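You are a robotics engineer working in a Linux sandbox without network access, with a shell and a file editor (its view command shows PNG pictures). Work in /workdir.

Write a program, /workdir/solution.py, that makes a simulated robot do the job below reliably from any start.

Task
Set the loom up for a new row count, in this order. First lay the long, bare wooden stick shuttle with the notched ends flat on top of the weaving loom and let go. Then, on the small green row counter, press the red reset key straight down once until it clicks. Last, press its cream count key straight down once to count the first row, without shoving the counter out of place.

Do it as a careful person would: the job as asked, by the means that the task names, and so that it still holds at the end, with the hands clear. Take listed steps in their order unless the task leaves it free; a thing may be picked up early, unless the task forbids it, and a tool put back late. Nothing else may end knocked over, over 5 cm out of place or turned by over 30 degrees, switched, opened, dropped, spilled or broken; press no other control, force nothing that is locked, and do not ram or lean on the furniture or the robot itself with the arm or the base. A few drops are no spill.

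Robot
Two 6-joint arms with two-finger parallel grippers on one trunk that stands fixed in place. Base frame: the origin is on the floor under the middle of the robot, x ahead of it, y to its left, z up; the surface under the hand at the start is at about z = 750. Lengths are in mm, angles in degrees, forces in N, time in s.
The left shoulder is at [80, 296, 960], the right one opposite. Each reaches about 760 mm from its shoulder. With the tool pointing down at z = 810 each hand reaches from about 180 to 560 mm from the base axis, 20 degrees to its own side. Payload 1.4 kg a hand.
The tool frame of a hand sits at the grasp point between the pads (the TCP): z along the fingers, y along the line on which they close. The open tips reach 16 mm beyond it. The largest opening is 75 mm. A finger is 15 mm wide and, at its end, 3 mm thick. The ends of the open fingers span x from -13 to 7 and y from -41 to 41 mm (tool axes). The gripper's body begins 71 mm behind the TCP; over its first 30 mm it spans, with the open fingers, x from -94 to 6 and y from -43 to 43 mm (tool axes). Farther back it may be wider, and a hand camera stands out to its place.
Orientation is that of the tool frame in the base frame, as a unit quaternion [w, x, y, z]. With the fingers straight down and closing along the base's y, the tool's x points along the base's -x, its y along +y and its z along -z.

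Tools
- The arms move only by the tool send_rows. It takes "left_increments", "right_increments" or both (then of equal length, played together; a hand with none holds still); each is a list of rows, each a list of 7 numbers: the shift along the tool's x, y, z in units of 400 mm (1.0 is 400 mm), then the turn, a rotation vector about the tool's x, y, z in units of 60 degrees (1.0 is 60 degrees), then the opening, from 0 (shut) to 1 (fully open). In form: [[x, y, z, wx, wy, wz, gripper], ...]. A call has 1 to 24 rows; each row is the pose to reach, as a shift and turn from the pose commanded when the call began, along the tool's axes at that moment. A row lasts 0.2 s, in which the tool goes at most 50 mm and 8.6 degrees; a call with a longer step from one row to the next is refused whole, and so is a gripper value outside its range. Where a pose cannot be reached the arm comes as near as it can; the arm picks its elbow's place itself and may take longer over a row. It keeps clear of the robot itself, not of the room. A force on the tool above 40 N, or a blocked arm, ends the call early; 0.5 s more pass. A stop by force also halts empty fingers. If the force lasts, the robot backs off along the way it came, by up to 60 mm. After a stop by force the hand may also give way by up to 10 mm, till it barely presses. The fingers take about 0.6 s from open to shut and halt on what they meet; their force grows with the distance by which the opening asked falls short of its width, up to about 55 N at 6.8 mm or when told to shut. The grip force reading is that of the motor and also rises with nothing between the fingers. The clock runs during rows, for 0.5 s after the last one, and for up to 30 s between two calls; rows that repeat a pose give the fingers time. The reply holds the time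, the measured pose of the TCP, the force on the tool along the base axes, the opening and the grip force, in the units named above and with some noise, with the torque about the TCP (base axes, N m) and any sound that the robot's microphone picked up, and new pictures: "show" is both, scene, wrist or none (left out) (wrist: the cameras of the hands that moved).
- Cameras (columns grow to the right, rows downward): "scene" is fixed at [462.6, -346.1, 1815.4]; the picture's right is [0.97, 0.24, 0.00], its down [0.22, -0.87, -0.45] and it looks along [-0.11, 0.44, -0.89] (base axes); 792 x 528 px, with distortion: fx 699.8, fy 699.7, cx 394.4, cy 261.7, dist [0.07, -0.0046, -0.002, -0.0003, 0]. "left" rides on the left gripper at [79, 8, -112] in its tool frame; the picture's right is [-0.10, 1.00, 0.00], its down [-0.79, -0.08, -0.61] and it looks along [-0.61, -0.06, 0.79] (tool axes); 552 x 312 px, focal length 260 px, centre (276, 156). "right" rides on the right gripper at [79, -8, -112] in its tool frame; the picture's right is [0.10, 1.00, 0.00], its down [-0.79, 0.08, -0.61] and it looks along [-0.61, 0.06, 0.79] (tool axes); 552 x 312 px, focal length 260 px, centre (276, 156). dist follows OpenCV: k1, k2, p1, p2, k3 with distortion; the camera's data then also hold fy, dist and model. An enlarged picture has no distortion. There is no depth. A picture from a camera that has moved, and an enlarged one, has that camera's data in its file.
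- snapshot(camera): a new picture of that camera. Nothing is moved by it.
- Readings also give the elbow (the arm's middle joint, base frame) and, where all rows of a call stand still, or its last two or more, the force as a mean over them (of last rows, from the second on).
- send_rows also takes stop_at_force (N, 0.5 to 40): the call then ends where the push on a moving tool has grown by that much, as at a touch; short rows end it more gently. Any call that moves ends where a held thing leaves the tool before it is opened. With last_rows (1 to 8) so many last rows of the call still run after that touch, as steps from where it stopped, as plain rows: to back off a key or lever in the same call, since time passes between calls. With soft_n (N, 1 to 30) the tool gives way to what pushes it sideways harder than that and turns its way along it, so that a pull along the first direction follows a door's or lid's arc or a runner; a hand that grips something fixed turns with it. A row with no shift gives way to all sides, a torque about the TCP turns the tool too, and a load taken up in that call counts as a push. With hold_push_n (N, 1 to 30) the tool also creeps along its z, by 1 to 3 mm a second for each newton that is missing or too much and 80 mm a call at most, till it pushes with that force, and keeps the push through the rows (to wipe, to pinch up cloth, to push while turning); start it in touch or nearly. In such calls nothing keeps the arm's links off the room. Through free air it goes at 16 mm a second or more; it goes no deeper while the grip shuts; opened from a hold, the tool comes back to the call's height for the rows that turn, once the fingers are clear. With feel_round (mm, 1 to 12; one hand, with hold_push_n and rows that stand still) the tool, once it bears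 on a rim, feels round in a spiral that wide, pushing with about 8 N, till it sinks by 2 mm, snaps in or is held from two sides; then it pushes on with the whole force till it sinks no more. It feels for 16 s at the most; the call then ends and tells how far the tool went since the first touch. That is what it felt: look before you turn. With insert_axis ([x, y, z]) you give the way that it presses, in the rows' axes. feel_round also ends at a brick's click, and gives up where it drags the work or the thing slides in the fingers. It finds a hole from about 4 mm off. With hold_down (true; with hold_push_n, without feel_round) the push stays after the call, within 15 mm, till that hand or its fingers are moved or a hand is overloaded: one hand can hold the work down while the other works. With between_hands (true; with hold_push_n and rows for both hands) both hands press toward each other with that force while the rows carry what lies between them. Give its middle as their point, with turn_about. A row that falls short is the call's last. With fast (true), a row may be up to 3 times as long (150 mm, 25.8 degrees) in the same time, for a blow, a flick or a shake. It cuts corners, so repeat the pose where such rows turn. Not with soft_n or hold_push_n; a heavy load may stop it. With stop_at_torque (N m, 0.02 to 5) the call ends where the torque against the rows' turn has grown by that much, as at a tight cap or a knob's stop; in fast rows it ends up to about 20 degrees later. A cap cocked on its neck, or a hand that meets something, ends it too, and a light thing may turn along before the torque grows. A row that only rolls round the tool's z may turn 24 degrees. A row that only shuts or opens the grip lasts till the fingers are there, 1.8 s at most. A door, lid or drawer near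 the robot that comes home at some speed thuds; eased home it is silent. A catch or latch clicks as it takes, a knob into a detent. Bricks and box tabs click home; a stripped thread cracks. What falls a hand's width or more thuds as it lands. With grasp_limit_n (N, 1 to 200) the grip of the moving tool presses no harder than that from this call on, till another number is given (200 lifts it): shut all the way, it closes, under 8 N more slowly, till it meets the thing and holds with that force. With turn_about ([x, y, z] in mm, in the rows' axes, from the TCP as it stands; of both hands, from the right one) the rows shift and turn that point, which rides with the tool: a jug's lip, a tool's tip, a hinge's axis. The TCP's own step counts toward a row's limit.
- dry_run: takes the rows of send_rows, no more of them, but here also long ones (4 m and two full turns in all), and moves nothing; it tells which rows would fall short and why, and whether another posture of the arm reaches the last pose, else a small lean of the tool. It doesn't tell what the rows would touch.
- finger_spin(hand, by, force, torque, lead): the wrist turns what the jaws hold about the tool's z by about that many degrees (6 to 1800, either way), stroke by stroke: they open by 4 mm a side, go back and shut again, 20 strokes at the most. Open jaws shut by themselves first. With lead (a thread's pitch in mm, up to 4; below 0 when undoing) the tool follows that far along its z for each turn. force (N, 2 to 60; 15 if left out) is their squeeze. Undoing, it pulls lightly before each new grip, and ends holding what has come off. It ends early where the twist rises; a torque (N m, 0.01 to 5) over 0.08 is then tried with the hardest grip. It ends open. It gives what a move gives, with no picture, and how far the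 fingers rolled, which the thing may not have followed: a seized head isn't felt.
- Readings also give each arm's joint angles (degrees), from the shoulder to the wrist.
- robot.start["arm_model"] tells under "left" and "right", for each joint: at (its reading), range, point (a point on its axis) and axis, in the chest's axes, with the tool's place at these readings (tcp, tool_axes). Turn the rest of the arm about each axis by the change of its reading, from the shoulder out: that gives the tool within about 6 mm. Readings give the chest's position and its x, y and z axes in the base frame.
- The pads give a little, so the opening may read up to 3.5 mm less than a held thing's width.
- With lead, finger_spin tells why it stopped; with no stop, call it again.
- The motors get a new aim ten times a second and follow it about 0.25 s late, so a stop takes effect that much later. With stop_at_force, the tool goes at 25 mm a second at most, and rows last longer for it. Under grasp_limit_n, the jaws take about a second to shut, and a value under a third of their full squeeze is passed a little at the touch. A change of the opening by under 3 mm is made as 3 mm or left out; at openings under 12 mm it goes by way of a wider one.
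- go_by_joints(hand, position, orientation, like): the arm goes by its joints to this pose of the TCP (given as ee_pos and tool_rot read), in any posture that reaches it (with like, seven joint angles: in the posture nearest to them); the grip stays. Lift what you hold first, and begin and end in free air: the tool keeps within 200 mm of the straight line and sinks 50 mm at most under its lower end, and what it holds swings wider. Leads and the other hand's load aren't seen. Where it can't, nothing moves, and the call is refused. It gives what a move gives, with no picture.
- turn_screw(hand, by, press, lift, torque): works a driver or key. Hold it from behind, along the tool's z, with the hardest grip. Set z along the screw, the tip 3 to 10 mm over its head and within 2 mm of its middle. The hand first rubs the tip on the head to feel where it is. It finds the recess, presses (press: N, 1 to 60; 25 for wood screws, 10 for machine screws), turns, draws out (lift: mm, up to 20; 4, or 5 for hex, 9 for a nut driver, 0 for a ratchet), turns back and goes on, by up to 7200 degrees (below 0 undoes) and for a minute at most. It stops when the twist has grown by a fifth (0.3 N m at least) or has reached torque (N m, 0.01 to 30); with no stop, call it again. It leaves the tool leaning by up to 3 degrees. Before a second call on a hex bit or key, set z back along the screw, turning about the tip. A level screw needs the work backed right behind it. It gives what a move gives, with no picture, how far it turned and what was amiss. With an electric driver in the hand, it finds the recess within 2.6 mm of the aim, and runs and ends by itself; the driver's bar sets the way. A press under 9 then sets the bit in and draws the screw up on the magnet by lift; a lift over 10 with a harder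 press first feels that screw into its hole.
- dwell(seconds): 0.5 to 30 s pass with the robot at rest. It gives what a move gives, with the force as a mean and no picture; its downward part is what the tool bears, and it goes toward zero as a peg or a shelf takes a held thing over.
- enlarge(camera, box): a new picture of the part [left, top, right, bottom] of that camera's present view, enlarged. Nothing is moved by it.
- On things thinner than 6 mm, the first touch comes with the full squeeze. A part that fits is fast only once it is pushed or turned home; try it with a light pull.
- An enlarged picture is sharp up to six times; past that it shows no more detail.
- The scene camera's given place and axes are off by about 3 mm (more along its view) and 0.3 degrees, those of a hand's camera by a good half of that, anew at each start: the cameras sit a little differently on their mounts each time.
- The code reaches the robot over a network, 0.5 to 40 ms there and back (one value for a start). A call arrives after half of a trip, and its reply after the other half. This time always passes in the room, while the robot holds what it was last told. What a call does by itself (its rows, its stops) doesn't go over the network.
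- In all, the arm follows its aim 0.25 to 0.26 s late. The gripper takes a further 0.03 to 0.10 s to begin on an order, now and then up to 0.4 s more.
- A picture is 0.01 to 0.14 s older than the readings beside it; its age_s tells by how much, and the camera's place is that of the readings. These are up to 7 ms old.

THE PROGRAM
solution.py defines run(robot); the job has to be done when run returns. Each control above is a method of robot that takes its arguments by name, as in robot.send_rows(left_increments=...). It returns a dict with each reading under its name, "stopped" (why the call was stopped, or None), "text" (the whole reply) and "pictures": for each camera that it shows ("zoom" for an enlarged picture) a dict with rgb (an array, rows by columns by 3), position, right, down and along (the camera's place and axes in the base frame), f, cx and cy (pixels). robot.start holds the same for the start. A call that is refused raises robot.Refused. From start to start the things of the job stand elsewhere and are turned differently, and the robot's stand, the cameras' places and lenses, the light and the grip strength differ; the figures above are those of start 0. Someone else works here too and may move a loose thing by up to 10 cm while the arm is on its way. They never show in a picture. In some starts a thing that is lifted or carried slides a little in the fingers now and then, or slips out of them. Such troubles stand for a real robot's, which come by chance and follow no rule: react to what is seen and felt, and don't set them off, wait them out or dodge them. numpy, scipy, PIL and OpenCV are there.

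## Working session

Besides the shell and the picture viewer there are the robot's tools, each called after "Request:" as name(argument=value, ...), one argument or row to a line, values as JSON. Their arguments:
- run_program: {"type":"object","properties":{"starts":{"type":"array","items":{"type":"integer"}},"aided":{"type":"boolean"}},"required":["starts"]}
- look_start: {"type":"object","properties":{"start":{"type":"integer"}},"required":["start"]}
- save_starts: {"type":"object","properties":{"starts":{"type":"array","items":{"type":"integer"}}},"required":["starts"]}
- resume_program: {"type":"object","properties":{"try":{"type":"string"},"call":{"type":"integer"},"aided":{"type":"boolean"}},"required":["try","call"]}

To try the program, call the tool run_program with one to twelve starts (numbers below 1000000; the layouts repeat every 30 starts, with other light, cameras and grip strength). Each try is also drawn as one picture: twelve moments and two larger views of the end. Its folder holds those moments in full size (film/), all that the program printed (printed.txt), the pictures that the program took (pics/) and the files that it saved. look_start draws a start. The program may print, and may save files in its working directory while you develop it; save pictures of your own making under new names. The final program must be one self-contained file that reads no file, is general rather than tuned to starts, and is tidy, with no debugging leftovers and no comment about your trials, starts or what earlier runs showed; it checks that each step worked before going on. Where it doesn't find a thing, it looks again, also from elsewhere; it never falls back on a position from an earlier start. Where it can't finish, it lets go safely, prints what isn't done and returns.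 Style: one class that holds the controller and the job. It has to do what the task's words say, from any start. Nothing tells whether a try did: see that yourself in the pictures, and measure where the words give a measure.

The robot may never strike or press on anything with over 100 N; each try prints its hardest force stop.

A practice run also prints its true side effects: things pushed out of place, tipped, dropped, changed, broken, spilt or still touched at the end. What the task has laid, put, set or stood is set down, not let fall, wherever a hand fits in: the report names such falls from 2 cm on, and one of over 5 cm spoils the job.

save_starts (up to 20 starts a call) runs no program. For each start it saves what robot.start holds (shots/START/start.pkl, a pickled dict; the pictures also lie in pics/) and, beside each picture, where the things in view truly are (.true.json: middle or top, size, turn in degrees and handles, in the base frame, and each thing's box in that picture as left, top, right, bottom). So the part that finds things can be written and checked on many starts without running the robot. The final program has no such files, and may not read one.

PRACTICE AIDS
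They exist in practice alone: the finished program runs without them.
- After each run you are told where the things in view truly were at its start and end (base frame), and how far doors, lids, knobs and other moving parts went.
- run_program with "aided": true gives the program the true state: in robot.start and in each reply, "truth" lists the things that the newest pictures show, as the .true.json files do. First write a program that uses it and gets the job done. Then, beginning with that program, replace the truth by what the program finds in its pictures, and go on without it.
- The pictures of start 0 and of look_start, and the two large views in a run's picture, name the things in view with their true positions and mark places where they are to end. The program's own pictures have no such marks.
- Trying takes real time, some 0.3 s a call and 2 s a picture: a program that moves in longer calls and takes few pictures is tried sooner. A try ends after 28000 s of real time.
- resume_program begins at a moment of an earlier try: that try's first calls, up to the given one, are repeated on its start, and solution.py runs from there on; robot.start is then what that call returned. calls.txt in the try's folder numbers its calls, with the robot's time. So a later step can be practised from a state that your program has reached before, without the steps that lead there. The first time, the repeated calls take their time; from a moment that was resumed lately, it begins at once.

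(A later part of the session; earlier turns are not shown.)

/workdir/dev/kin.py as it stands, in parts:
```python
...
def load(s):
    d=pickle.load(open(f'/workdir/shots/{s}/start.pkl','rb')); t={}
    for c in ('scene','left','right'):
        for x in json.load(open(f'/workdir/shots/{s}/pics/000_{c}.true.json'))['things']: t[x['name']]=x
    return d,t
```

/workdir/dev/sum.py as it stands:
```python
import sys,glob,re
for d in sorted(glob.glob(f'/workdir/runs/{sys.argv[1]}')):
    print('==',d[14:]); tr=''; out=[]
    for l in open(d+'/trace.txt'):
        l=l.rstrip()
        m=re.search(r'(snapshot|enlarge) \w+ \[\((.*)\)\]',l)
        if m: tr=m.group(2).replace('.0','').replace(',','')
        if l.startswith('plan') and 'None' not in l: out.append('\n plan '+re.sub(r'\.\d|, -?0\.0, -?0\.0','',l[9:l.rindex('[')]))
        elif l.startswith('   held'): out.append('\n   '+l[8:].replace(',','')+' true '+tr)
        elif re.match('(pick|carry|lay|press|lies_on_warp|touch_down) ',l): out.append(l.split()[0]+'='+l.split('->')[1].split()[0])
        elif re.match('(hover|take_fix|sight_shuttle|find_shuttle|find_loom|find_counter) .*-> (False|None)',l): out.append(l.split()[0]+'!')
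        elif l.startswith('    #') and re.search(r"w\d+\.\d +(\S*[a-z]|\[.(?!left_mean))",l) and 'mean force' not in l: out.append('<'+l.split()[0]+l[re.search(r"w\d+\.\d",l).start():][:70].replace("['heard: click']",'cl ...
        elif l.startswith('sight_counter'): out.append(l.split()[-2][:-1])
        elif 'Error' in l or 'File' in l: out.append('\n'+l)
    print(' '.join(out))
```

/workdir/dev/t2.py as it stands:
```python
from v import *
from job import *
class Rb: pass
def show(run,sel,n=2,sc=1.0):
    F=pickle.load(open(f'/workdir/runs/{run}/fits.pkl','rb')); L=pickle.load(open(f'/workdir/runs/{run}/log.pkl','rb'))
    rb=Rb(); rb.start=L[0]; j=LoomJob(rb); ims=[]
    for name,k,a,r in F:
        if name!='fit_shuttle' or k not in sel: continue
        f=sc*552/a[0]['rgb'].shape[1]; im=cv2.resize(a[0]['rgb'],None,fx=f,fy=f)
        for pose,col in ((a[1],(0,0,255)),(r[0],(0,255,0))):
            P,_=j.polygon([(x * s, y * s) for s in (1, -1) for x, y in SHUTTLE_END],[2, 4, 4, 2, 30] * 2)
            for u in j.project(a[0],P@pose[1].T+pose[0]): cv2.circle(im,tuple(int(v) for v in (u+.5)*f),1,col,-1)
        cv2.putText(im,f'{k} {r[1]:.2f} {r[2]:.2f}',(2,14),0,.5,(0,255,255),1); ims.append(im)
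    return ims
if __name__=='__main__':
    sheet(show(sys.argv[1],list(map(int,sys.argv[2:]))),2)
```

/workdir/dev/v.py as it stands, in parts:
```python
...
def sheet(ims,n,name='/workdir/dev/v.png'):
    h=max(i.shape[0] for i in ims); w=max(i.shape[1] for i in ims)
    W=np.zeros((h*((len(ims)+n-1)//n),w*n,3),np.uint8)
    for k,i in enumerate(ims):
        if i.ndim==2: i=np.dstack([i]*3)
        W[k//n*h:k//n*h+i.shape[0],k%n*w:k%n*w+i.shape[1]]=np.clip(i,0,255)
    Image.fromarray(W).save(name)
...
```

Request:
run_program(
  starts=[28,52,33,35,46,21,44,38],
  aided=true,
)

```text
start 28: the program ran to its end; ended at 119 s after 89 calls; force stops 0; side effects: none; picture: runs/016_start28/film.png
truly, at the start (base frame, mm): long stick shuttle middle [450.0, -83.0, 753.0], turned -95.0 degrees; weaving loom middle [494.0, 294.0, 763.0], turned -14.0 degrees; row counter reset key middle [301.0, -10.0, 771.0], slid to -0.0 (shut 0.0, open 2.0); row counter count key middle [301.0, -44.0, 771.0], slid to -0.0 (shut 0.0, open 2.0); yellow weft yarn middle [330.0, 195.0, 768.0]; yellow weft yarn middle [327.0, 196.0, 768.0]; yellow weft yarn middle [353.0, 199.0, 766.0]; yellow weft yarn middle [352.0, 200.0, 766.0]; kitchen scale middle [340.0, -510.0, 759.0], turned 90.0 degrees; yellow weft yarn middle [341.0, 211.0, 759.0]; yellow weft yarn middle [338.0, 215.0, 758.0]; white weft yarn middle [383.0, 154.0, 757.0]; white weft yarn middle [385.0, 155.0, 757.0]; kitchen scale tare button middle [426.0, -455.0, 769.0], slid to -0.0 (shut 0.0, open 2.0); cloth beam wing nut middle [236.0, 179.0, 764.0], turned to 0.0 degrees (shut 0.0, open 180.0); copper weaving needle middle [326.0, 105.0, 753.0], turned -87.0 degrees
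truly, at the end (base frame, mm): long stick shuttle middle [521.0, 305.0, 774.0], turned 76.0 degrees; weaving loom middle [494.0, 294.0, 763.0], turned -14.0 degrees; row counter reset key middle [301.0, -10.0, 771.0], slid to -0.0 (shut 0.0, open 2.0); row counter count key middle [301.0, -44.0, 771.0], slid to -0.0 (shut 0.0, open 2.0); kitchen scale middle [340.0, -510.0, 759.0], turned 90.0 degrees; thin cream skein middle [300.0, 637.0, 763.0]; small green yarn ball middle [351.0, 573.0, 764.0]; speckled white skein middle [269.0, 701.0, 771.0]; pale green skein middle [313.0, 710.0, 766.0]; white skein middle [403.0, 618.0, 769.0]; kitchen scale tare button middle [426.0, -455.0, 769.0], slid to -0.0 (shut 0.0, open 2.0); small red skein middle [360.0, 713.0, 758.0]; thick straw skein middle [367.0, 745.0, 777.0]; small shuttle with beige yarn middle [354.0, -304.0, 755.0], turned -170.0 degrees; grey and orange skein middle [351.0, 834.0, 767.0]; small shuttle with white yarn middle [342.0, -252.0, 755.0], turned -174.0 degrees
truly, parts that move: row counter reset key slides from 0 (shut) to 2 (open) mm: -0 at the start, -0 to 1.5 on the way, -0 at the end; row counter count key slides from 0 (shut) to 2 (open) mm: -0 at the start, -0 to 1.5 on the way, -0 at the end; kitchen scale tare button slides from 0 (shut) to 2 (open) mm: -0 at the start, -0 to -0 on the way, -0 at the end; cloth beam wing nut turns from 0 (shut) to 180 (open) degrees: 0 at the start, 0 to 0 on the way, 0 at the end
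The shuttle lies on the loom and the counter is at row 1.

start 52: the program ran to its end; ended at 225 s after 173 calls; force stops 0; side effects: needle yellow was pushed out of place; picture: runs/016_start52/film.png
truly, at the start (base frame, mm): long stick shuttle middle [636.0, -55.0, 753.0], turned -3.0 degrees; weaving loom middle [544.0, 244.0, 763.0], turned -14.0 degrees; row counter reset key middle [351.0, -60.0, 771.0], slid to -0.0 (shut 0.0, open 2.0); row counter count key middle [351.0, -94.0, 771.0], slid to -0.0 (shut 0.0, open 2.0); yellow weft yarn middle [377.0, 146.0, 768.0]; yellow weft yarn middle [380.0, 145.0, 768.0]; yellow weft yarn middle [403.0, 149.0, 766.0]; yellow weft yarn middle [402.0, 150.0, 766.0]; yellow weft yarn middle [388.0, 165.0, 758.0]; yellow weft yarn middle [391.0, 161.0, 759.0]; cloth beam wing nut middle [286.0, 129.0, 764.0], turned to 0.0 degrees (shut 0.0, open 180.0); white weft yarn middle [433.0, 104.0, 757.0]; white weft yarn middle [435.0, 104.0, 757.0]; copper weaving needle middle [376.0, 55.0, 753.0], turned -87.0 degrees; copper weaving needle middle [463.0, 57.0, 752.0], turned 6.0 degrees; row counter middle [340.0, -80.0, 759.0], turned 90.0 degrees
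truly, at the end (base frame, mm): long stick shuttle middle [570.0, 257.0, 774.0], turned 76.0 degrees; weaving loom middle [544.0, 244.0, 763.0], turned -14.0 degrees; row counter reset key middle [351.0, -60.0, 771.0], slid to -0.0 (shut 0.0, open 2.0); row counter count key middle [351.0, -94.0, 771.0], slid to -0.0 (shut 0.0, open 2.0); thin cream skein middle [351.0, 587.0, 763.0]; speckled white skein middle [319.0, 651.0, 771.0]; kitchen scale middle [390.0, -560.0, 759.0], turned 90.0 degrees; small green yarn ball middle [401.0, 522.0, 764.0]; pale green skein middle [363.0, 660.0, 766.0]; white skein middle [453.0, 568.0, 769.0]; small red skein middle [411.0, 663.0, 758.0]; kitchen scale tare button middle [476.0, -505.0, 769.0], slid to -0.0 (shut 0.0, open 2.0); thick straw skein middle [417.0, 694.0, 777.0]; small shuttle with beige yarn middle [404.0, -354.0, 755.0], turned -170.0 degrees; small shuttle with white yarn middle [392.0, -302.0, 755.0], turned -174.0 degrees; grey and orange skein middle [401.0, 784.0, 767.0]
truly, parts that move: row counter reset key slides from 0 (shut) to 2 (open) mm: -0 at the start, -0 to 1.5 on the way, -0 at the end; row counter count key slides from 0 (shut) to 2 (open) mm: -0 at the start, -0 to 1.5 on the way, -0 at the end; cloth beam wing nut turns from 0 (shut) to 180 (open) degrees: 0 at the start, 0 to 0 on the way, 0 at the end; kitchen scale tare button slides from 0 (shut) to 2 (open) mm: -0 at the start, -0 to -0 on the way, -0 at the end; warp beam wing nut turns from 0 (shut) to 180 (open) degrees: 0 at the start, 0 to 0 on the way, 0 at the end
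The shuttle lies on the loom and the counter is at row 1.

start 33: the program ran to its end; ended at 114 s after 89 calls; force stops 0; side effects: none; picture: runs/016_start33/film.png
truly, at the start (base frame, mm): long stick shuttle middle [616.0, -43.0, 753.0], turned 171.0 degrees; weaving loom middle [494.0, 244.0, 763.0], turned -14.0 degrees; row counter reset key middle [301.0, -60.0, 771.0], slid to -0.0 (shut 0.0, open 2.0); row counter count key middle [301.0, -94.0, 771.0], slid to -0.0 (shut 0.0, open 2.0); yellow weft yarn middle [353.0, 149.0, 766.0]; yellow weft yarn middle [330.0, 145.0, 768.0]; yellow weft yarn middle [327.0, 146.0, 768.0]; yellow weft yarn middle [352.0, 150.0, 766.0]; yellow weft yarn middle [341.0, 161.0, 759.0]; yellow weft yarn middle [338.0, 165.0, 758.0]; white weft yarn middle [383.0, 104.0, 757.0]; white weft yarn middle [385.0, 104.0, 757.0]; cloth beam wing nut middle [236.0, 129.0, 764.0], turned to 0.0 degrees (shut 0.0, open 180.0); small shuttle with yellow yarn middle [330.0, -250.0, 755.0], turned -178.0 degrees; copper weaving needle middle [326.0, 55.0, 753.0], turned -87.0 degrees; copper weaving needle middle [413.0, 57.0, 752.0], turned 6.0 degrees
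truly, at the end (base frame, mm): long stick shuttle middle [516.0, 249.0, 774.0], turned -105.0 degrees; weaving loom middle [494.0, 244.0, 763.0], turned -14.0 degrees; row counter reset key middle [301.0, -60.0, 771.0], slid to -0.0 (shut 0.0, open 2.0); row counter count key middle [301.0, -94.0, 771.0], slid to -0.0 (shut 0.0, open 2.0); thin cream skein middle [301.0, 587.0, 763.0]; speckled white skein middle [269.0, 651.0, 771.0]; kitchen scale middle [340.0, -560.0, 759.0], turned 90.0 degrees; small green yarn ball middle [351.0, 522.0, 764.0]; pale green skein middle [313.0, 660.0, 766.0]; white skein middle [403.0, 568.0, 769.0]; kitchen scale tare button middle [426.0, -505.0, 769.0], slid to -0.0 (shut 0.0, open 2.0); thick straw skein middle [367.0, 694.0, 777.0]; small shuttle with beige yarn middle [354.0, -354.0, 755.0], turned -170.0 degrees; small shuttle with white yarn middle [342.0, -302.0, 755.0], turned -174.0 degrees; knot of waste yarn middle [465.0, -383.0, 758.0]; small shuttle with yellow yarn middle [330.0, -250.0, 755.0], turned -178.0 degrees
truly, parts that move: row counter reset key slides from 0 (shut) to 2 (open) mm: -0 at the start, -0 to 1.5 on the way, -0 at the end; row counter count key slides from 0 (shut) to 2 (open) mm: -0 at the start, -0 to 1.5 on the way, -0 at the end; cloth beam wing nut turns from 0 (shut) to 180 (open) degrees: 0 at the start, 0 to 0 on the way, 0 at the end; kitchen scale tare button slides from 0 (shut) to 2 (open) mm: -0 at the start, -0 to -0 on the way, -0 at the end; warp beam wing nut turns from 0 (shut) to 180 (open) degrees: 0 at the start, 0 to 0 on the way, 0 at the end
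The shuttle lies on the loom and the counter is at row 1.

start 35: the program ran to its end; ended at 162 s after 117 calls; force stops 0; side effects: none; picture: runs/016_start35/film.png
truly, at the start (base frame, mm): long stick shuttle middle [566.0, -25.0, 753.0], turned 7.0 degrees; weaving loom middle [494.0, 244.0, 763.0], turned -14.0 degrees; row counter reset key middle [301.0, -60.0, 771.0], slid to -0.0 (shut 0.0, open 2.0); row counter count key middle [301.0, -94.0, 771.0], slid to -0.0 (shut 0.0, open 2.0); yellow weft yarn middle [327.0, 146.0, 768.0]; yellow weft yarn middle [330.0, 145.0, 768.0]; row counter middle [290.0, -80.0, 759.0], turned 90.0 degrees; yellow weft yarn middle [353.0, 149.0, 766.0]; yellow weft yarn middle [352.0, 150.0, 766.0]; cloth beam wing nut middle [236.0, 129.0, 764.0], turned to 0.0 degrees (shut 0.0, open 180.0); yellow weft yarn middle [338.0, 165.0, 758.0]; yellow weft yarn middle [341.0, 161.0, 759.0]; white weft yarn middle [383.0, 104.0, 757.0]; small shuttle with yellow yarn middle [330.0, -250.0, 755.0], turned -178.0 degrees; white weft yarn middle [385.0, 105.0, 757.0]; copper weaving needle middle [326.0, 55.0, 753.0], turned -87.0 degrees
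truly, at the end (base frame, mm): long stick shuttle middle [516.0, 256.0, 774.0], turned 75.0 degrees; weaving loom middle [494.0, 244.0, 763.0], turned -14.0 degrees; row counter reset key middle [301.0, -60.0, 771.0], slid to -0.0 (shut 0.0, open 2.0); row counter count key middle [301.0, -94.0, 771.0], slid to -0.0 (shut 0.0, open 2.0); thin cream skein middle [300.0, 587.0, 763.0]; speckled white skein middle [269.0, 651.0, 771.0]; kitchen scale middle [340.0, -560.0, 759.0], turned 90.0 degrees; small green yarn ball middle [351.0, 523.0, 764.0]; pale green skein middle [313.0, 660.0, 766.0]; white skein middle [403.0, 568.0, 769.0]; small red skein middle [360.0, 663.0, 758.0]; kitchen scale tare button middle [426.0, -505.0, 769.0], slid to -0.0 (shut 0.0, open 2.0); thick straw skein middle [367.0, 695.0, 777.0]; small shuttle with beige yarn middle [354.0, -354.0, 755.0], turned -170.0 degrees; small shuttle with white yarn middle [342.0, -302.0, 755.0], turned -174.0 degrees; grey and orange skein middle [351.0, 784.0, 767.0]
truly, parts that move: row counter reset key slides from 0 (shut) to 2 (open) mm: -0 at the start, -0 to 1.5 on the way, -0 at the end; row counter count key slides from 0 (shut) to 2 (open) mm: -0 at the start, -0 to 1.5 on the way, -0 at the end; cloth beam wing nut turns from 0 (shut) to 180 (open) degrees: 0 at the start, 0 to 0 on the way, 0 at the end; kitchen scale tare button slides from 0 (shut) to 2 (open) mm: -0 at the start, -0 to -0 on the way, -0 at the end; warp beam wing nut turns from 0 (shut) to 180 (open) degrees: 0 at the start, 0 to 0 on the way, -0 at the end
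The shuttle lies on the loom and the counter is at row 1.

start 46: the program ran to its end; ended at 114 s after 92 calls; force stops 0; side effects: none; picture: runs/016_start46/film.png
truly, at the start (base frame, mm): long stick shuttle middle [433.0, -33.0, 753.0], turned -177.0 degrees; weaving loom middle [444.0, 244.0, 763.0], turned -14.0 degrees; row counter reset key middle [251.0, -60.0, 771.0], slid to -0.0 (shut 0.0, open 2.0); row counter count key middle [251.0, -94.0, 771.0], slid to -0.0 (shut 0.0, open 2.0); yellow weft yarn middle [303.0, 149.0, 766.0]; yellow weft yarn middle [302.0, 150.0, 766.0]; yellow weft yarn middle [280.0, 145.0, 768.0]; yellow weft yarn middle [277.0, 146.0, 768.0]; yellow weft yarn middle [291.0, 161.0, 759.0]; yellow weft yarn middle [288.0, 165.0, 758.0]; white weft yarn middle [335.0, 105.0, 757.0]; white weft yarn middle [333.0, 104.0, 757.0]; warp thread middle [500.0, 162.0, 773.0]; warp thread middle [501.0, 167.0, 773.0]; warp thread middle [503.0, 173.0, 773.0]; warp thread middle [505.0, 177.0, 773.0]
truly, at the end (base frame, mm): long stick shuttle middle [469.0, 247.0, 774.0], turned -104.0 degrees; weaving loom middle [444.0, 244.0, 763.0], turned -14.0 degrees; row counter reset key middle [251.0, -60.0, 771.0], slid to -0.0 (shut 0.0, open 2.0); row counter count key middle [251.0, -94.0, 771.0], slid to -0.0 (shut 0.0, open 2.0); thin cream skein middle [250.0, 587.0, 763.0]; kitchen scale middle [290.0, -560.0, 759.0], turned 90.0 degrees; small green yarn ball middle [301.0, 523.0, 764.0]; speckled white skein middle [219.0, 651.0, 771.0]; white skein middle [353.0, 568.0, 769.0]; pale green skein middle [263.0, 660.0, 766.0]; kitchen scale tare button middle [376.0, -505.0, 769.0], slid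 to -0.0 (shut 0.0, open 2.0); small red skein middle [310.0, 663.0, 758.0]; thick straw skein middle [317.0, 695.0, 777.0]; small shuttle with beige yarn middle [304.0, -354.0, 755.0], turned -170.0 degrees; knot of waste yarn middle [416.0, -383.0, 758.0]; grey and orange skein middle [301.0, 784.0, 767.0]
truly, parts that move: row counter reset key slides from 0 (shut) to 2 (open) mm: -0 at the start, -0 to 1.5 on the way, -0 at the end; row counter count key slides from 0 (shut) to 2 (open) mm: -0 at the start, -0 to 1.5 on the way, -0 at the end; kitchen scale tare button slides from 0 (shut) to 2 (open) mm: -0 at the start, -0 to -0 on the way, -0 at the end; warp beam wing nut turns from 0 (shut) to 180 (open) degrees: 0 at the start, 0 to 0 on the way, 0 at the end; cloth beam wing nut turns from 0 (shut) to 180 (open) degrees: 0 at the start, 0 to 0 on the way, 0 at the end
The shuttle lies on the loom and the counter is at row 1.

start 21: the program ran to its end; ended at 170 s after 135 calls; force stops 0; side effects: none; picture: runs/016_start21/film.png
truly, at the start (base frame, mm): long stick shuttle middle [597.0, -35.0, 753.0], turned -169.0 degrees; weaving loom middle [494.0, 244.0, 763.0], turned -14.0 degrees; row counter reset key middle [301.0, -60.0, 771.0], slid to -0.0 (shut 0.0, open 2.0); row counter count key middle [301.0, -94.0, 771.0], slid to -0.0 (shut 0.0, open 2.0); yellow weft yarn middle [353.0, 149.0, 766.0]; yellow weft yarn middle [352.0, 150.0, 766.0]; yellow weft yarn middle [330.0, 145.0, 768.0]; yellow weft yarn middle [327.0, 146.0, 768.0]; yellow weft yarn middle [341.0, 161.0, 759.0]; yellow weft yarn middle [338.0, 165.0, 758.0]; white weft yarn middle [383.0, 104.0, 757.0]; white weft yarn middle [385.0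, 105.0, 757.0]; copper weaving needle middle [326.0, 55.0, 753.0], turned -87.0 degrees; copper weaving needle middle [413.0, 57.0, 752.0], turned 6.0 degrees; cloth beam wing nut middle [236.0, 129.0, 764.0], turned to 0.0 degrees (shut 0.0, open 180.0); warp thread middle [550.0, 162.0, 773.0]
truly, at the end (base frame, mm): long stick shuttle middle [515.0, 251.0, 774.0], turned -104.0 degrees; weaving loom middle [494.0, 244.0, 763.0], turned -14.0 degrees; row counter reset key middle [301.0, -60.0, 771.0], slid to -0.0 (shut 0.0, open 2.0); row counter count key middle [301.0, -94.0, 771.0], slid to -0.0 (shut 0.0, open 2.0); thin cream skein middle [300.0, 587.0, 763.0]; kitchen scale middle [340.0, -560.0, 759.0], turned 90.0 degrees; speckled white skein middle [269.0, 651.0, 771.0]; small green yarn ball middle [351.0, 523.0, 764.0]; pale green skein middle [313.0, 660.0, 766.0]; kitchen scale tare button middle [426.0, -505.0, 769.0], slid to -0.0 (shut 0.0, open 2.0); white skein middle [403.0, 568.0, 769.0]; small red skein middle [360.0, 663.0, 758.0]; thick straw skein middle [367.0, 695.0, 777.0]; small shuttle with beige yarn middle [354.0, -354.0, 755.0], turned -170.0 degrees; small shuttle with white yarn middle [342.0, -302.0, 755.0], turned -174.0 degrees; knot of waste yarn middle [466.0, -383.0, 758.0]
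truly, parts that move: row counter reset key slides from 0 (shut) to 2 (open) mm: -0 at the start, -0 to 1.5 on the way, -0 at the end; row counter count key slides from 0 (shut) to 2 (open) mm: -0 at the start, -0 to 1.5 on the way, -0 at the end; cloth beam wing nut turns from 0 (shut) to 180 (open) degrees: 0 at the start, 0 to 0 on the way, 0 at the end; kitchen scale tare button slides from 0 (shut) to 2 (open) mm: -0 at the start, -0 to -0 on the way, -0 at the end; warp beam wing nut turns from 0 (shut) to 180 (open) degrees: 0 at the start, 0 to 0 on the way, 0 at the end
The shuttle lies on the loom and the counter is at row 1.

start 44: the program ran to its end; ended at 120 s after 90 calls; force stops 0; side effects: none; picture: runs/016_start44/film.png
truly, at the start (base frame, mm): long stick shuttle middle [502.0, -40.0, 753.0], turned 179.0 degrees; weaving loom middle [544.0, 244.0, 763.0], turned -14.0 degrees; row counter reset key middle [351.0, -60.0, 771.0], slid to -0.0 (shut 0.0, open 2.0); row counter count key middle [351.0, -94.0, 771.0], slid to -0.0 (shut 0.0, open 2.0); row counter middle [340.0, -80.0, 759.0], turned 90.0 degrees; cloth beam wing nut middle [286.0, 129.0, 764.0], turned to 0.0 degrees (shut 0.0, open 180.0); yellow weft yarn middle [377.0, 146.0, 768.0]; yellow weft yarn middle [380.0, 145.0, 768.0]; small shuttle with yellow yarn middle [380.0, -250.0, 755.0], turned -178.0 degrees; copper weaving needle middle [376.0, 55.0, 753.0], turned -87.0 degrees; yellow weft yarn middle [403.0, 149.0, 766.0]; yellow weft yarn middle [402.0, 150.0, 766.0]; yellow weft yarn middle [388.0, 165.0, 758.0]; yellow weft yarn middle [391.0, 161.0, 759.0]; white weft yarn middle [433.0, 104.0, 757.0]; white weft yarn middle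 [435.0, 104.0, 757.0]
truly, at the end (base frame, mm): long stick shuttle middle [571.0, 248.0, 774.0], turned -104.0 degrees; weaving loom middle [544.0, 244.0, 763.0], turned -14.0 degrees; row counter reset key middle [351.0, -60.0, 771.0], slid to -0.0 (shut 0.0, open 2.0); row counter count key middle [351.0, -94.0, 771.0], slid to -0.0 (shut 0.0, open 2.0); thin cream skein middle [351.0, 587.0, 763.0]; speckled white skein middle [319.0, 651.0, 771.0]; kitchen scale middle [390.0, -560.0, 759.0], turned 90.0 degrees; small green yarn ball middle [401.0, 522.0, 764.0]; pale green skein middle [363.0, 660.0, 766.0]; white skein middle [453.0, 568.0, 769.0]; small red skein middle [411.0, 663.0, 758.0]; thick straw skein middle [417.0, 694.0, 777.0]; kitchen scale tare button middle [476.0, -505.0, 769.0], slid to -0.0 (shut 0.0, open 2.0); small shuttle with beige yarn middle [404.0, -354.0, 755.0], turned -170.0 degrees; small shuttle with white yarn middle [392.0, -302.0, 755.0], turned -174.0 degrees; grey and orange skein middle [401.0, 784.0, 767.0]
truly, parts that move: row counter reset key slides from 0 (shut) to 2 (open) mm: -0 at the start, -0 to 1.5 on the way, -0 at the end; row counter count key slides from 0 (shut) to 2 (open) mm: -0 at the start, -0 to 1.5 on the way, -0 at the end; cloth beam wing nut turns from 0 (shut) to 180 (open) degrees: 0 at the start, 0 to 0 on the way, 0 at the end; kitchen scale tare button slides from 0 (shut) to 2 (open) mm: -0 at the start, -0 to -0 on the way, -0 at the end; warp beam wing nut turns from 0 (shut) to 180 (open) degrees: 0 at the start, 0 to 0 on the way, 0 at the end
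The shuttle lies on the loom and the counter is at row 1.

start 38: the program ran to its end; ended at 118 s after 90 calls; force stops 0; side effects: none; picture: runs/016_start38/film.png
truly, at the start (base frame, mm): long stick shuttle middle [531.0, -53.0, 753.0], turned 15.0 degrees; weaving loom middle [494.0, 244.0, 763.0], turned -14.0 degrees; row counter reset key middle [301.0, -60.0, 771.0], slid to -0.0 (shut 0.0, open 2.0); row counter count key middle [301.0, -94.0, 771.0], slid to -0.0 (shut 0.0, open 2.0); yellow weft yarn middle [330.0, 145.0, 768.0]; yellow weft yarn middle [327.0, 146.0, 768.0]; yellow weft yarn middle [353.0, 149.0, 766.0]; yellow weft yarn middle [352.0, 150.0, 766.0]; row counter middle [290.0, -80.0, 759.0], turned 90.0 degrees; yellow weft yarn middle [341.0, 161.0, 759.0]; yellow weft yarn middle [338.0, 165.0, 758.0]; small shuttle with yellow yarn middle [330.0, -250.0, 755.0], turned -178.0 degrees; white weft yarn middle [383.0, 104.0, 757.0]; white weft yarn middle [385.0, 104.0, 757.0]; copper weaving needle middle [326.0, 55.0, 753.0], turned -87.0 degrees; long silver weaving needle middle [510.0, -175.0, 752.0], turned 90.0 degrees
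truly, at the end (base frame, mm): long stick shuttle middle [523.0, 245.0, 774.0], turned 76.0 degrees; weaving loom middle [494.0, 244.0, 763.0], turned -14.0 degrees; row counter reset key middle [300.0, -60.0, 771.0], slid to -0.0 (shut 0.0, open 2.0); row counter count key middle [301.0, -94.0, 771.0], slid to -0.0 (shut 0.0, open 2.0); thin cream skein middle [301.0, 587.0, 763.0]; small green yarn ball middle [351.0, 522.0, 764.0]; speckled white skein middle [269.0, 651.0, 771.0]; kitchen scale middle [340.0, -560.0, 759.0], turned 90.0 degrees; pale green skein middle [313.0, 660.0, 766.0]; white skein middle [403.0, 568.0, 769.0]; small red skein middle [361.0, 663.0, 758.0]; kitchen scale tare button middle [426.0, -505.0, 769.0], slid to -0.0 (shut 0.0, open 2.0); thick straw skein middle [367.0, 694.0, 777.0]; small shuttle with beige yarn middle [354.0, -354.0, 755.0], turned -170.0 degrees; small shuttle with white yarn middle [342.0, -302.0, 755.0], turned -174.0 degrees; knot of waste yarn middle [465.0, -383.0, 758.0]
truly, parts that move: row counter reset key slides from 0 (shut) to 2 (open) mm: -0 at the start, -0 to 1.5 on the way, -0 at the end; row counter count key slides from 0 (shut) to 2 (open) mm: -0 at the start, -0 to 1.5 on the way, -0 at the end; kitchen scale tare button slides from 0 (shut) to 2 (open) mm: -0 at the start, -0 to -0 on the way, -0 at the end; warp beam wing nut turns from 0 (shut) to 180 (open) degrees: 0 at the start, 0 to 0 on the way, 0 at the end; cloth beam wing nut turns from 0 (shut) to 180 (open) degrees: 0 at the start, 0 to 0 on the way, 0 at the end
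The shuttle lies on the loom and the counter is at row 1.
```

```bash
cd /workdir && python3 dev/sum.py '016_*' | cut -c1-300
```

```text
== 016_start21

 plan (([592, -41, 757] R[10]) (0 30) ([380, 0, 757] R[-15]))  touch_down=2.16 pick=True 
   ([2.0 0.0 9.9] R[180.0 -30.0 180.0]) true [601 -34 839] -169 1 
   ([2.0 0.0 9.9] R[180.0 -30.0 180.0]) true [527 -25 822] -178 1 
   ([2.0 0.0 9.9] R[180.0 -30.0 180.0]) true [455 -5 828] 174 0 carry=True 
   ([2.0 0.0 9.9] R[180.0 -30.0 180.0]) true [384 8 828] 165 1 
   ([2.0 0.0 9.9] R[180.0 -30.0 180.0]) true [382 5 768] 165 0 touch_down=5.27 lay=True lies_on_warp=False 
 plan (([380, -0, 757] R[-12]) (0 0) ([514, 245, 778] R[75]))  touch_down=1.20 pick=True 
   ([4.9 0.0 8.5] R[180.0 -5.1 180.0]) true [385 3 835] 167 2 
   ([4.9 0.0 8.5] R[180.0 -5.1 180.0]) true [426 79 836] -164 4 
   ([4.9 0.0 8.5] R[180.0 -5.1 180.0]) true [469 168 834] -134 4 carry=True 
   ([4.9 0.0 8.5] R[180.0 -5.1 180.0]) true [515 249 839] -105 4 
   ([4.9 0.0 8.5] R[180.0 -5.1 180.0]) true [513 251 799] -104 3 touch_down=-4.75 lay=True lies_on_warp=True 0?? 0?? <#115w0.0  click> press=True 000 000 <#129w0.0  click> press=True 001
== 016_start28

 plan (([446, -85, 757] R[-95]) (0 25) ([515, 297, 778] R[75]))  touch_down=-0.82 pick=True 
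   ([2.5 0.0 9.7] R[180.0 -25.0 180.0]) true [452 -84 836] -95 0 
   ([2.5 0.0 9.7] R[180.0 -25.0 180.0]) true [473 38 833] -39 1 
   ([2.5 0.0 9.7] R[180.0 -25.0 180.0]) true [496 173 831] 19 2 carry=True 
   ([2.5 0.0 9.7] R[180.0 -25.0 180.0]) true [520 304 843] 76 3 
   ([2.5 0.0 9.7] R[180.0 -25.0 180.0]) true [520 306 798] 76 2 touch_down=-4.27 lay=True lies_on_warp=True 0?? 0?? <#69w0.0  click> press=True 000 000 <#83w0.0  click> press=True 001
== 016_start33

 plan (([613, -46, 757] R[-9]) (92 25) ([518, 248, 778] R[75]))  touch_down=0.55 pick=True 
   ([-80.8 0.0 48.5] R[180.0 -25.0 180.0]) true [616 -44 831] 171 0 
   ([-80.8 0.0 48.5] R[180.0 -25.0 180.0]) true [582 46 830] -162 1 
   ([-80.8 0.0 48.5] R[180.0 -25.0 180.0]) true [546 150 829] -133 1 carry=True 
   ([-80.8 0.0 48.5] R[180.0 -25.0 180.0]) true [513 250 831] -105 1 
   ([-80.8 0.0 48.5] R[180.0 -25.0 180.0]) true [511 251 795] -105 1 touch_down=-3.68 lay=True lies_on_warp=True 0?? 0?? <#68w0.0  click> press=True 000 000 <#83w0.0  click> press=True 001
== 016_start35

 plan (([563, -28, 757] R[7]) (35 30) ([517, 250, 778] R[75]))  touch_down=-0.76 pick=True <#25w0.0 stopped in row 6 (left hand): the held thing left the tool; the c> carry=False 
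 plan (([549, -23, 757] R[7]) (20 30) ([517, 250, 778] R[75]))  touch_down=-0.97 pick=True 
   ([-15.3 0.0 19.9] R[180.0 -30.0 180.0]) true [553 -17 843] 7 1 
   ([-15.3 0.0 19.9] R[180.0 -30.0 180.0]) true [538 72 826] 30 1 
   ([-15.3 0.0 19.9] R[180.0 -30.0 180.0]) true [527 164 831] 52 1 carry=True 
   ([-15.3 0.0 19.9] R[180.0 -30.0 180.0]) true [515 254 831] 75 2 
   ([-15.3 0.0 19.9] R[180.0 -30.0 180.0]) true [513 257 796] 75 1 touch_down=-3.36 lay=True lies_on_warp=True 0?? 0?? <#97w0.0  click> press=True 000 000 <#111w0.0  click> press=True 001
== 016_start38

 plan (([532, -55, 757] R[14]) (65 30) ([519, 249, 778] R[76]))  touch_down=0.77 pick=True 
   ([-54.3 0.0 42.4] R[180.0 -30.0 180.0]) true [532 -53 833] 15 0 
   ([-54.3 0.0 42.4] R[180.0 -30.0 180.0]) true [525 41 830] 35 1 
   ([-54.3 0.0 42.4] R[180.0 -30.0 180.0]) true [525 145 831] 56 0 carry=True 
   ([-54.3 0.0 42.4] R[180.0 -30.0 180.0]) true [517 247 833] 76 0 
   ([-54.3 0.0 42.4] R[180.0 -30.0 180.0]) true [522 245 796] 76 0 touch_down=-4.07 lay=True lies_on_warp=True 0?? 0?? <#68w0.0  click> press=True 000 000 <#84w0.0  click> press=True 001
== 016_start44

 plan (([498, -35, 757] R[-1]) (0 25) ([564, 255, 778] R[75]))  touch_down=-1.93 pick=True 
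   ([2.5 0.0 9.7] R[180.0 -25.0 180.0]) true [501 -38 836] 179 0 
   ([2.5 0.0 9.7] R[180.0 -25.0 180.0]) true [523 51 831] -156 1 
   ([2.5 0.0 9.7] R[180.0 -25.0 180.0]) true [545 150 836] -130 1 carry=True 
   ([2.5 0.0 9.7] R[180.0 -25.0 180.0]) true [572 246 843] -104 3 
   ([2.5 0.0 9.7] R[180.0 -25.0 180.0]) true [572 247 799] -104 1 touch_down=-3.53 lay=True lies_on_warp=True 0?? 0?? <#69w0.0  click> press=True 000 000 <#84w0.0  click> press=True 001
== 016_start46

 plan (([427, -37, 757] R[3]) (0 10) ([463, 247, 778] R[75]))  touch_down=-2.37 pick=True 
   ([4.3 0.0 9.1] R[180.0 -10.0 180.0]) true [433 -35 834] -177 0 
   ([4.3 0.0 9.1] R[180.0 -10.0 180.0]) true [443 54 835] -154 1 
   ([4.3 0.0 9.1] R[180.0 -10.0 180.0]) true [455 154 833] -129 1 carry=True 
   ([4.3 0.0 9.1] R[180.0 -10.0 180.0]) true [466 245 833] -105 1 
   ([4.3 0.0 9.1] R[180.0 -10.0 180.0]) true [466 247 798] -104 1 touch_down=-3.99 lay=True lies_on_warp=True 0?? 0?? <#70w0.0  click> press=True 000 000 <#86w0.0  click> press=True 001
== 016_start52

 plan (([632, -54, 757] R[-2]) (65 25) ([380, 20, 757] R[-15]))  sight_shuttle! pick=False 
 plan (([696, -73, 757] R[-2]) (92 30) ([380, 20, 757] R[-15]))  touch_down=2.70 pick=True 
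   ([-77.7 0.0 55.9] R[180.0 -30.0 180.0]) true [697 -74 824] -3 0 
   ([-77.7 0.0 55.9] R[180.0 -30.0 180.0]) true [594 -46 825] -7 1 
   ([-77.7 0.0 55.9] R[180.0 -30.0 180.0]) true [490 -12 824] -11 0 carry=True 
   ([-77.7 0.0 55.9] R[180.0 -30.0 180.0]) true [382 12 822] -16 2 <#45w26.3  ["right hand out of reach, approached as far as the arm can: ro> <#46w26.3  ["right hand out of reach, approached as far as the arm can: ro> <#47w26.3  ["right hand out of reach, approached as far as the arm can: ro> <#48w
   ([-77.7 0.0 55.9] R[180.0 -30.0 180.0]) true [383 13 801] -16 1 <#63w26.3  ["right hand out of reach, approached as far as the arm can: ro> <#64w26.3  ["right hand out of reach, approached as far as the arm can: ro> <#65w26.3  ["right hand out of reach, approached as far as the arm can: ro> <#66w
 plan (([374, 4, 757] R[-15, 0, 0]) (35 0) ([566, 254, 778] R[75]))  touch_down=2.99 pick=True 
   ([-30.2 0.0 12.9] R[180.0 -7.5 180.0]) true [381 6 831] -15 8 
   ([-30.2 0.0 12.9] R[180.0 -7.5 180.0]) true [442 83 836] 14 10 
   ([-30.2 0.0 12.9] R[180.0 -7.5 180.0]) true [509 173 842] 46 9 carry=True 
   ([-30.2 0.0 12.9] R[180.0 -7.5 180.0]) true [570 256 833] 76 9 
   ([-30.2 0.0 12.9] R[180.0 -7.5 180.0]) true [571 255 797] 76 9 touch_down=-0.82 lay=True lies_on_warp=True 0?? 0?? <#153w0.0  click> press=True 000 000 <#167w0.0  click> press=True 001
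```

```bash
cd /workdir && sed -n '/#44 /,/^lay/p' runs/016_start52/trace.txt | cut -c1-260 | awk 'NR<4 || NR>34' | cut -c1-250; cd dev; python3 - <<'E'
from t2 import *
L=pickle.load(open('/workdir/runs/016_start52/log.pkl','rb'))
sc=[(i,r['pictures']) for i,r in enumerate(L) if r.get('pictures') and i>60]
print([(i,list(p)) for i,p in sc][:14])
ims=[cv2.resize(list(p.values())[0]['rgb'],(552,340)) for i,p in sc[:9]]
sheet(ims,3)
E
```

```text
    #44 t91.7 r n4 [289.3, 50.6, 828.5] F[-1.0, -0.4, 1.3] w26.3  
    #45 t92.6 r n4 [288.9, 49.5, 823.4] F[0.0, -0.4, 0.9] w26.3  ["right hand out of reach, approached as far as the arm can: row 2 (row 2: the arm would meet the robot's body; short by 6.0 mm and 0.0 degrees)"]
    #46 t93.4 r n3 [288.8, 49.5, 823.3] F[0.5, -0.4, 1.9] w26.3  ["right hand out of reach, approached as far as the arm can: row 1 (row 1: the arm would meet the robot's body; short by 7.0 mm and 0.0 degrees)"]
    #75 t114.3 r n4 [288.4, 48.8, 821.5] F[0.2, -0.3, 1.5] w26.3  ["right hand out of reach, approached as far as the arm can: row 1 (row 1: the arm would meet the robot's body; short by 6.0 mm and 0.0 degrees)"]
    #76 t115.0 r n4 [288.4, 48.8, 821.4] F[-0.3, -0.7, 1.0] w26.3  ["right hand out of reach, approached as far as the arm can: row 1 (row 1: the arm would meet the robot's body; short by 7.0 mm and 0.0 degrees)"]
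    #77 t115.7 r n4 [288.4, 48.7, 821.4] F[-0.6, 0.1, 0.0] w26.3  ["right hand out of reach, approached as far as the arm can: row 1 (row 1: the arm would meet the robot's body; short by 6.0 mm and 0.0 degrees)"]
    #78 t116.5 r n4 [288.4, 48.7, 821.4] F[-0.4, -0.1, 1.0] w26.3  ["right hand out of reach, approached as far as the arm can: row 1 (row 1: the arm would meet the robot's body; short by 6.0 mm and 0.0 degrees)"]
    #79 t117.2 r n4 [288.4, 48.7, 821.3] F[-0.7, 0.7, 0.6] w26.3  ["right hand out of reach, approached as far as the arm can: row 1 (row 1: the arm would meet the robot's body; short by 6.0 mm and 0.0 degrees)"]
    #80 t117.9 r n4 [288.3, 48.7, 821.3] F[0.3, 0.2, 0.0] w26.3  ["right hand out of reach, approached as far as the arm can: row 1 (row 1: the arm would meet the robot's body; short by 7.0 mm and 0.0 degrees)"]
hover (right ([288.0, 44.6, 766.6] R[165.0, 30.0, 180.0]) 9) -> True [0.2s]
    #81 t118.7 r n1 [288.3, 48.7, 821.3] F[0.2, -0.4, 1.0] w26.3  ["right hand out of reach, approached as far as the arm can: row 1 (row 1: the arm would meet the robot's body; short by 6.0 mm and 0.0 degrees)"]
    #82 t119.4 r n1 [288.3, 48.6, 821.3] F[-0.4, -0.5, 1.4] w26.3  ["right hand out of reach, approached as far as the arm can: row 1 (row 1: the arm would meet the robot's body; short by 7.0 mm and 0.0 degrees)"]
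touch_down (right ([288.0, 44.6, 766.6] R[165.0, 30.0, 180.0]) 3) -> 51.98 [0.0s]
    #83 t120.9 r n4 [288.5, 48.5, 821.3] F[-1.3, -0.8, 0.8] w50.2  ['left_mean force: [0.7, 0.57, -0.06]', 'right_mean force: [-0.14, -0.57, 1.32]']
    #84 t122.3 r n4 [288.0, 45.5, 856.5] F[0.2, 0.5, -2.6] w50.2  
lay (right ([380.0, 20.0, 757.0] R[-15.0, 0.0, 0.0])) -> True [1.2s]
[(62, ['right']), (87, ['scene']), (88, ['zoom']), (89, ['zoom']), (90, ['zoom']), (92, ['left']), (98, ['left']), (99, ['zoom']), (112, ['left']), (114, ['left']), (116, ['left']), (118, ['left']), (123, ['left']), (135, ['scene'])]
```

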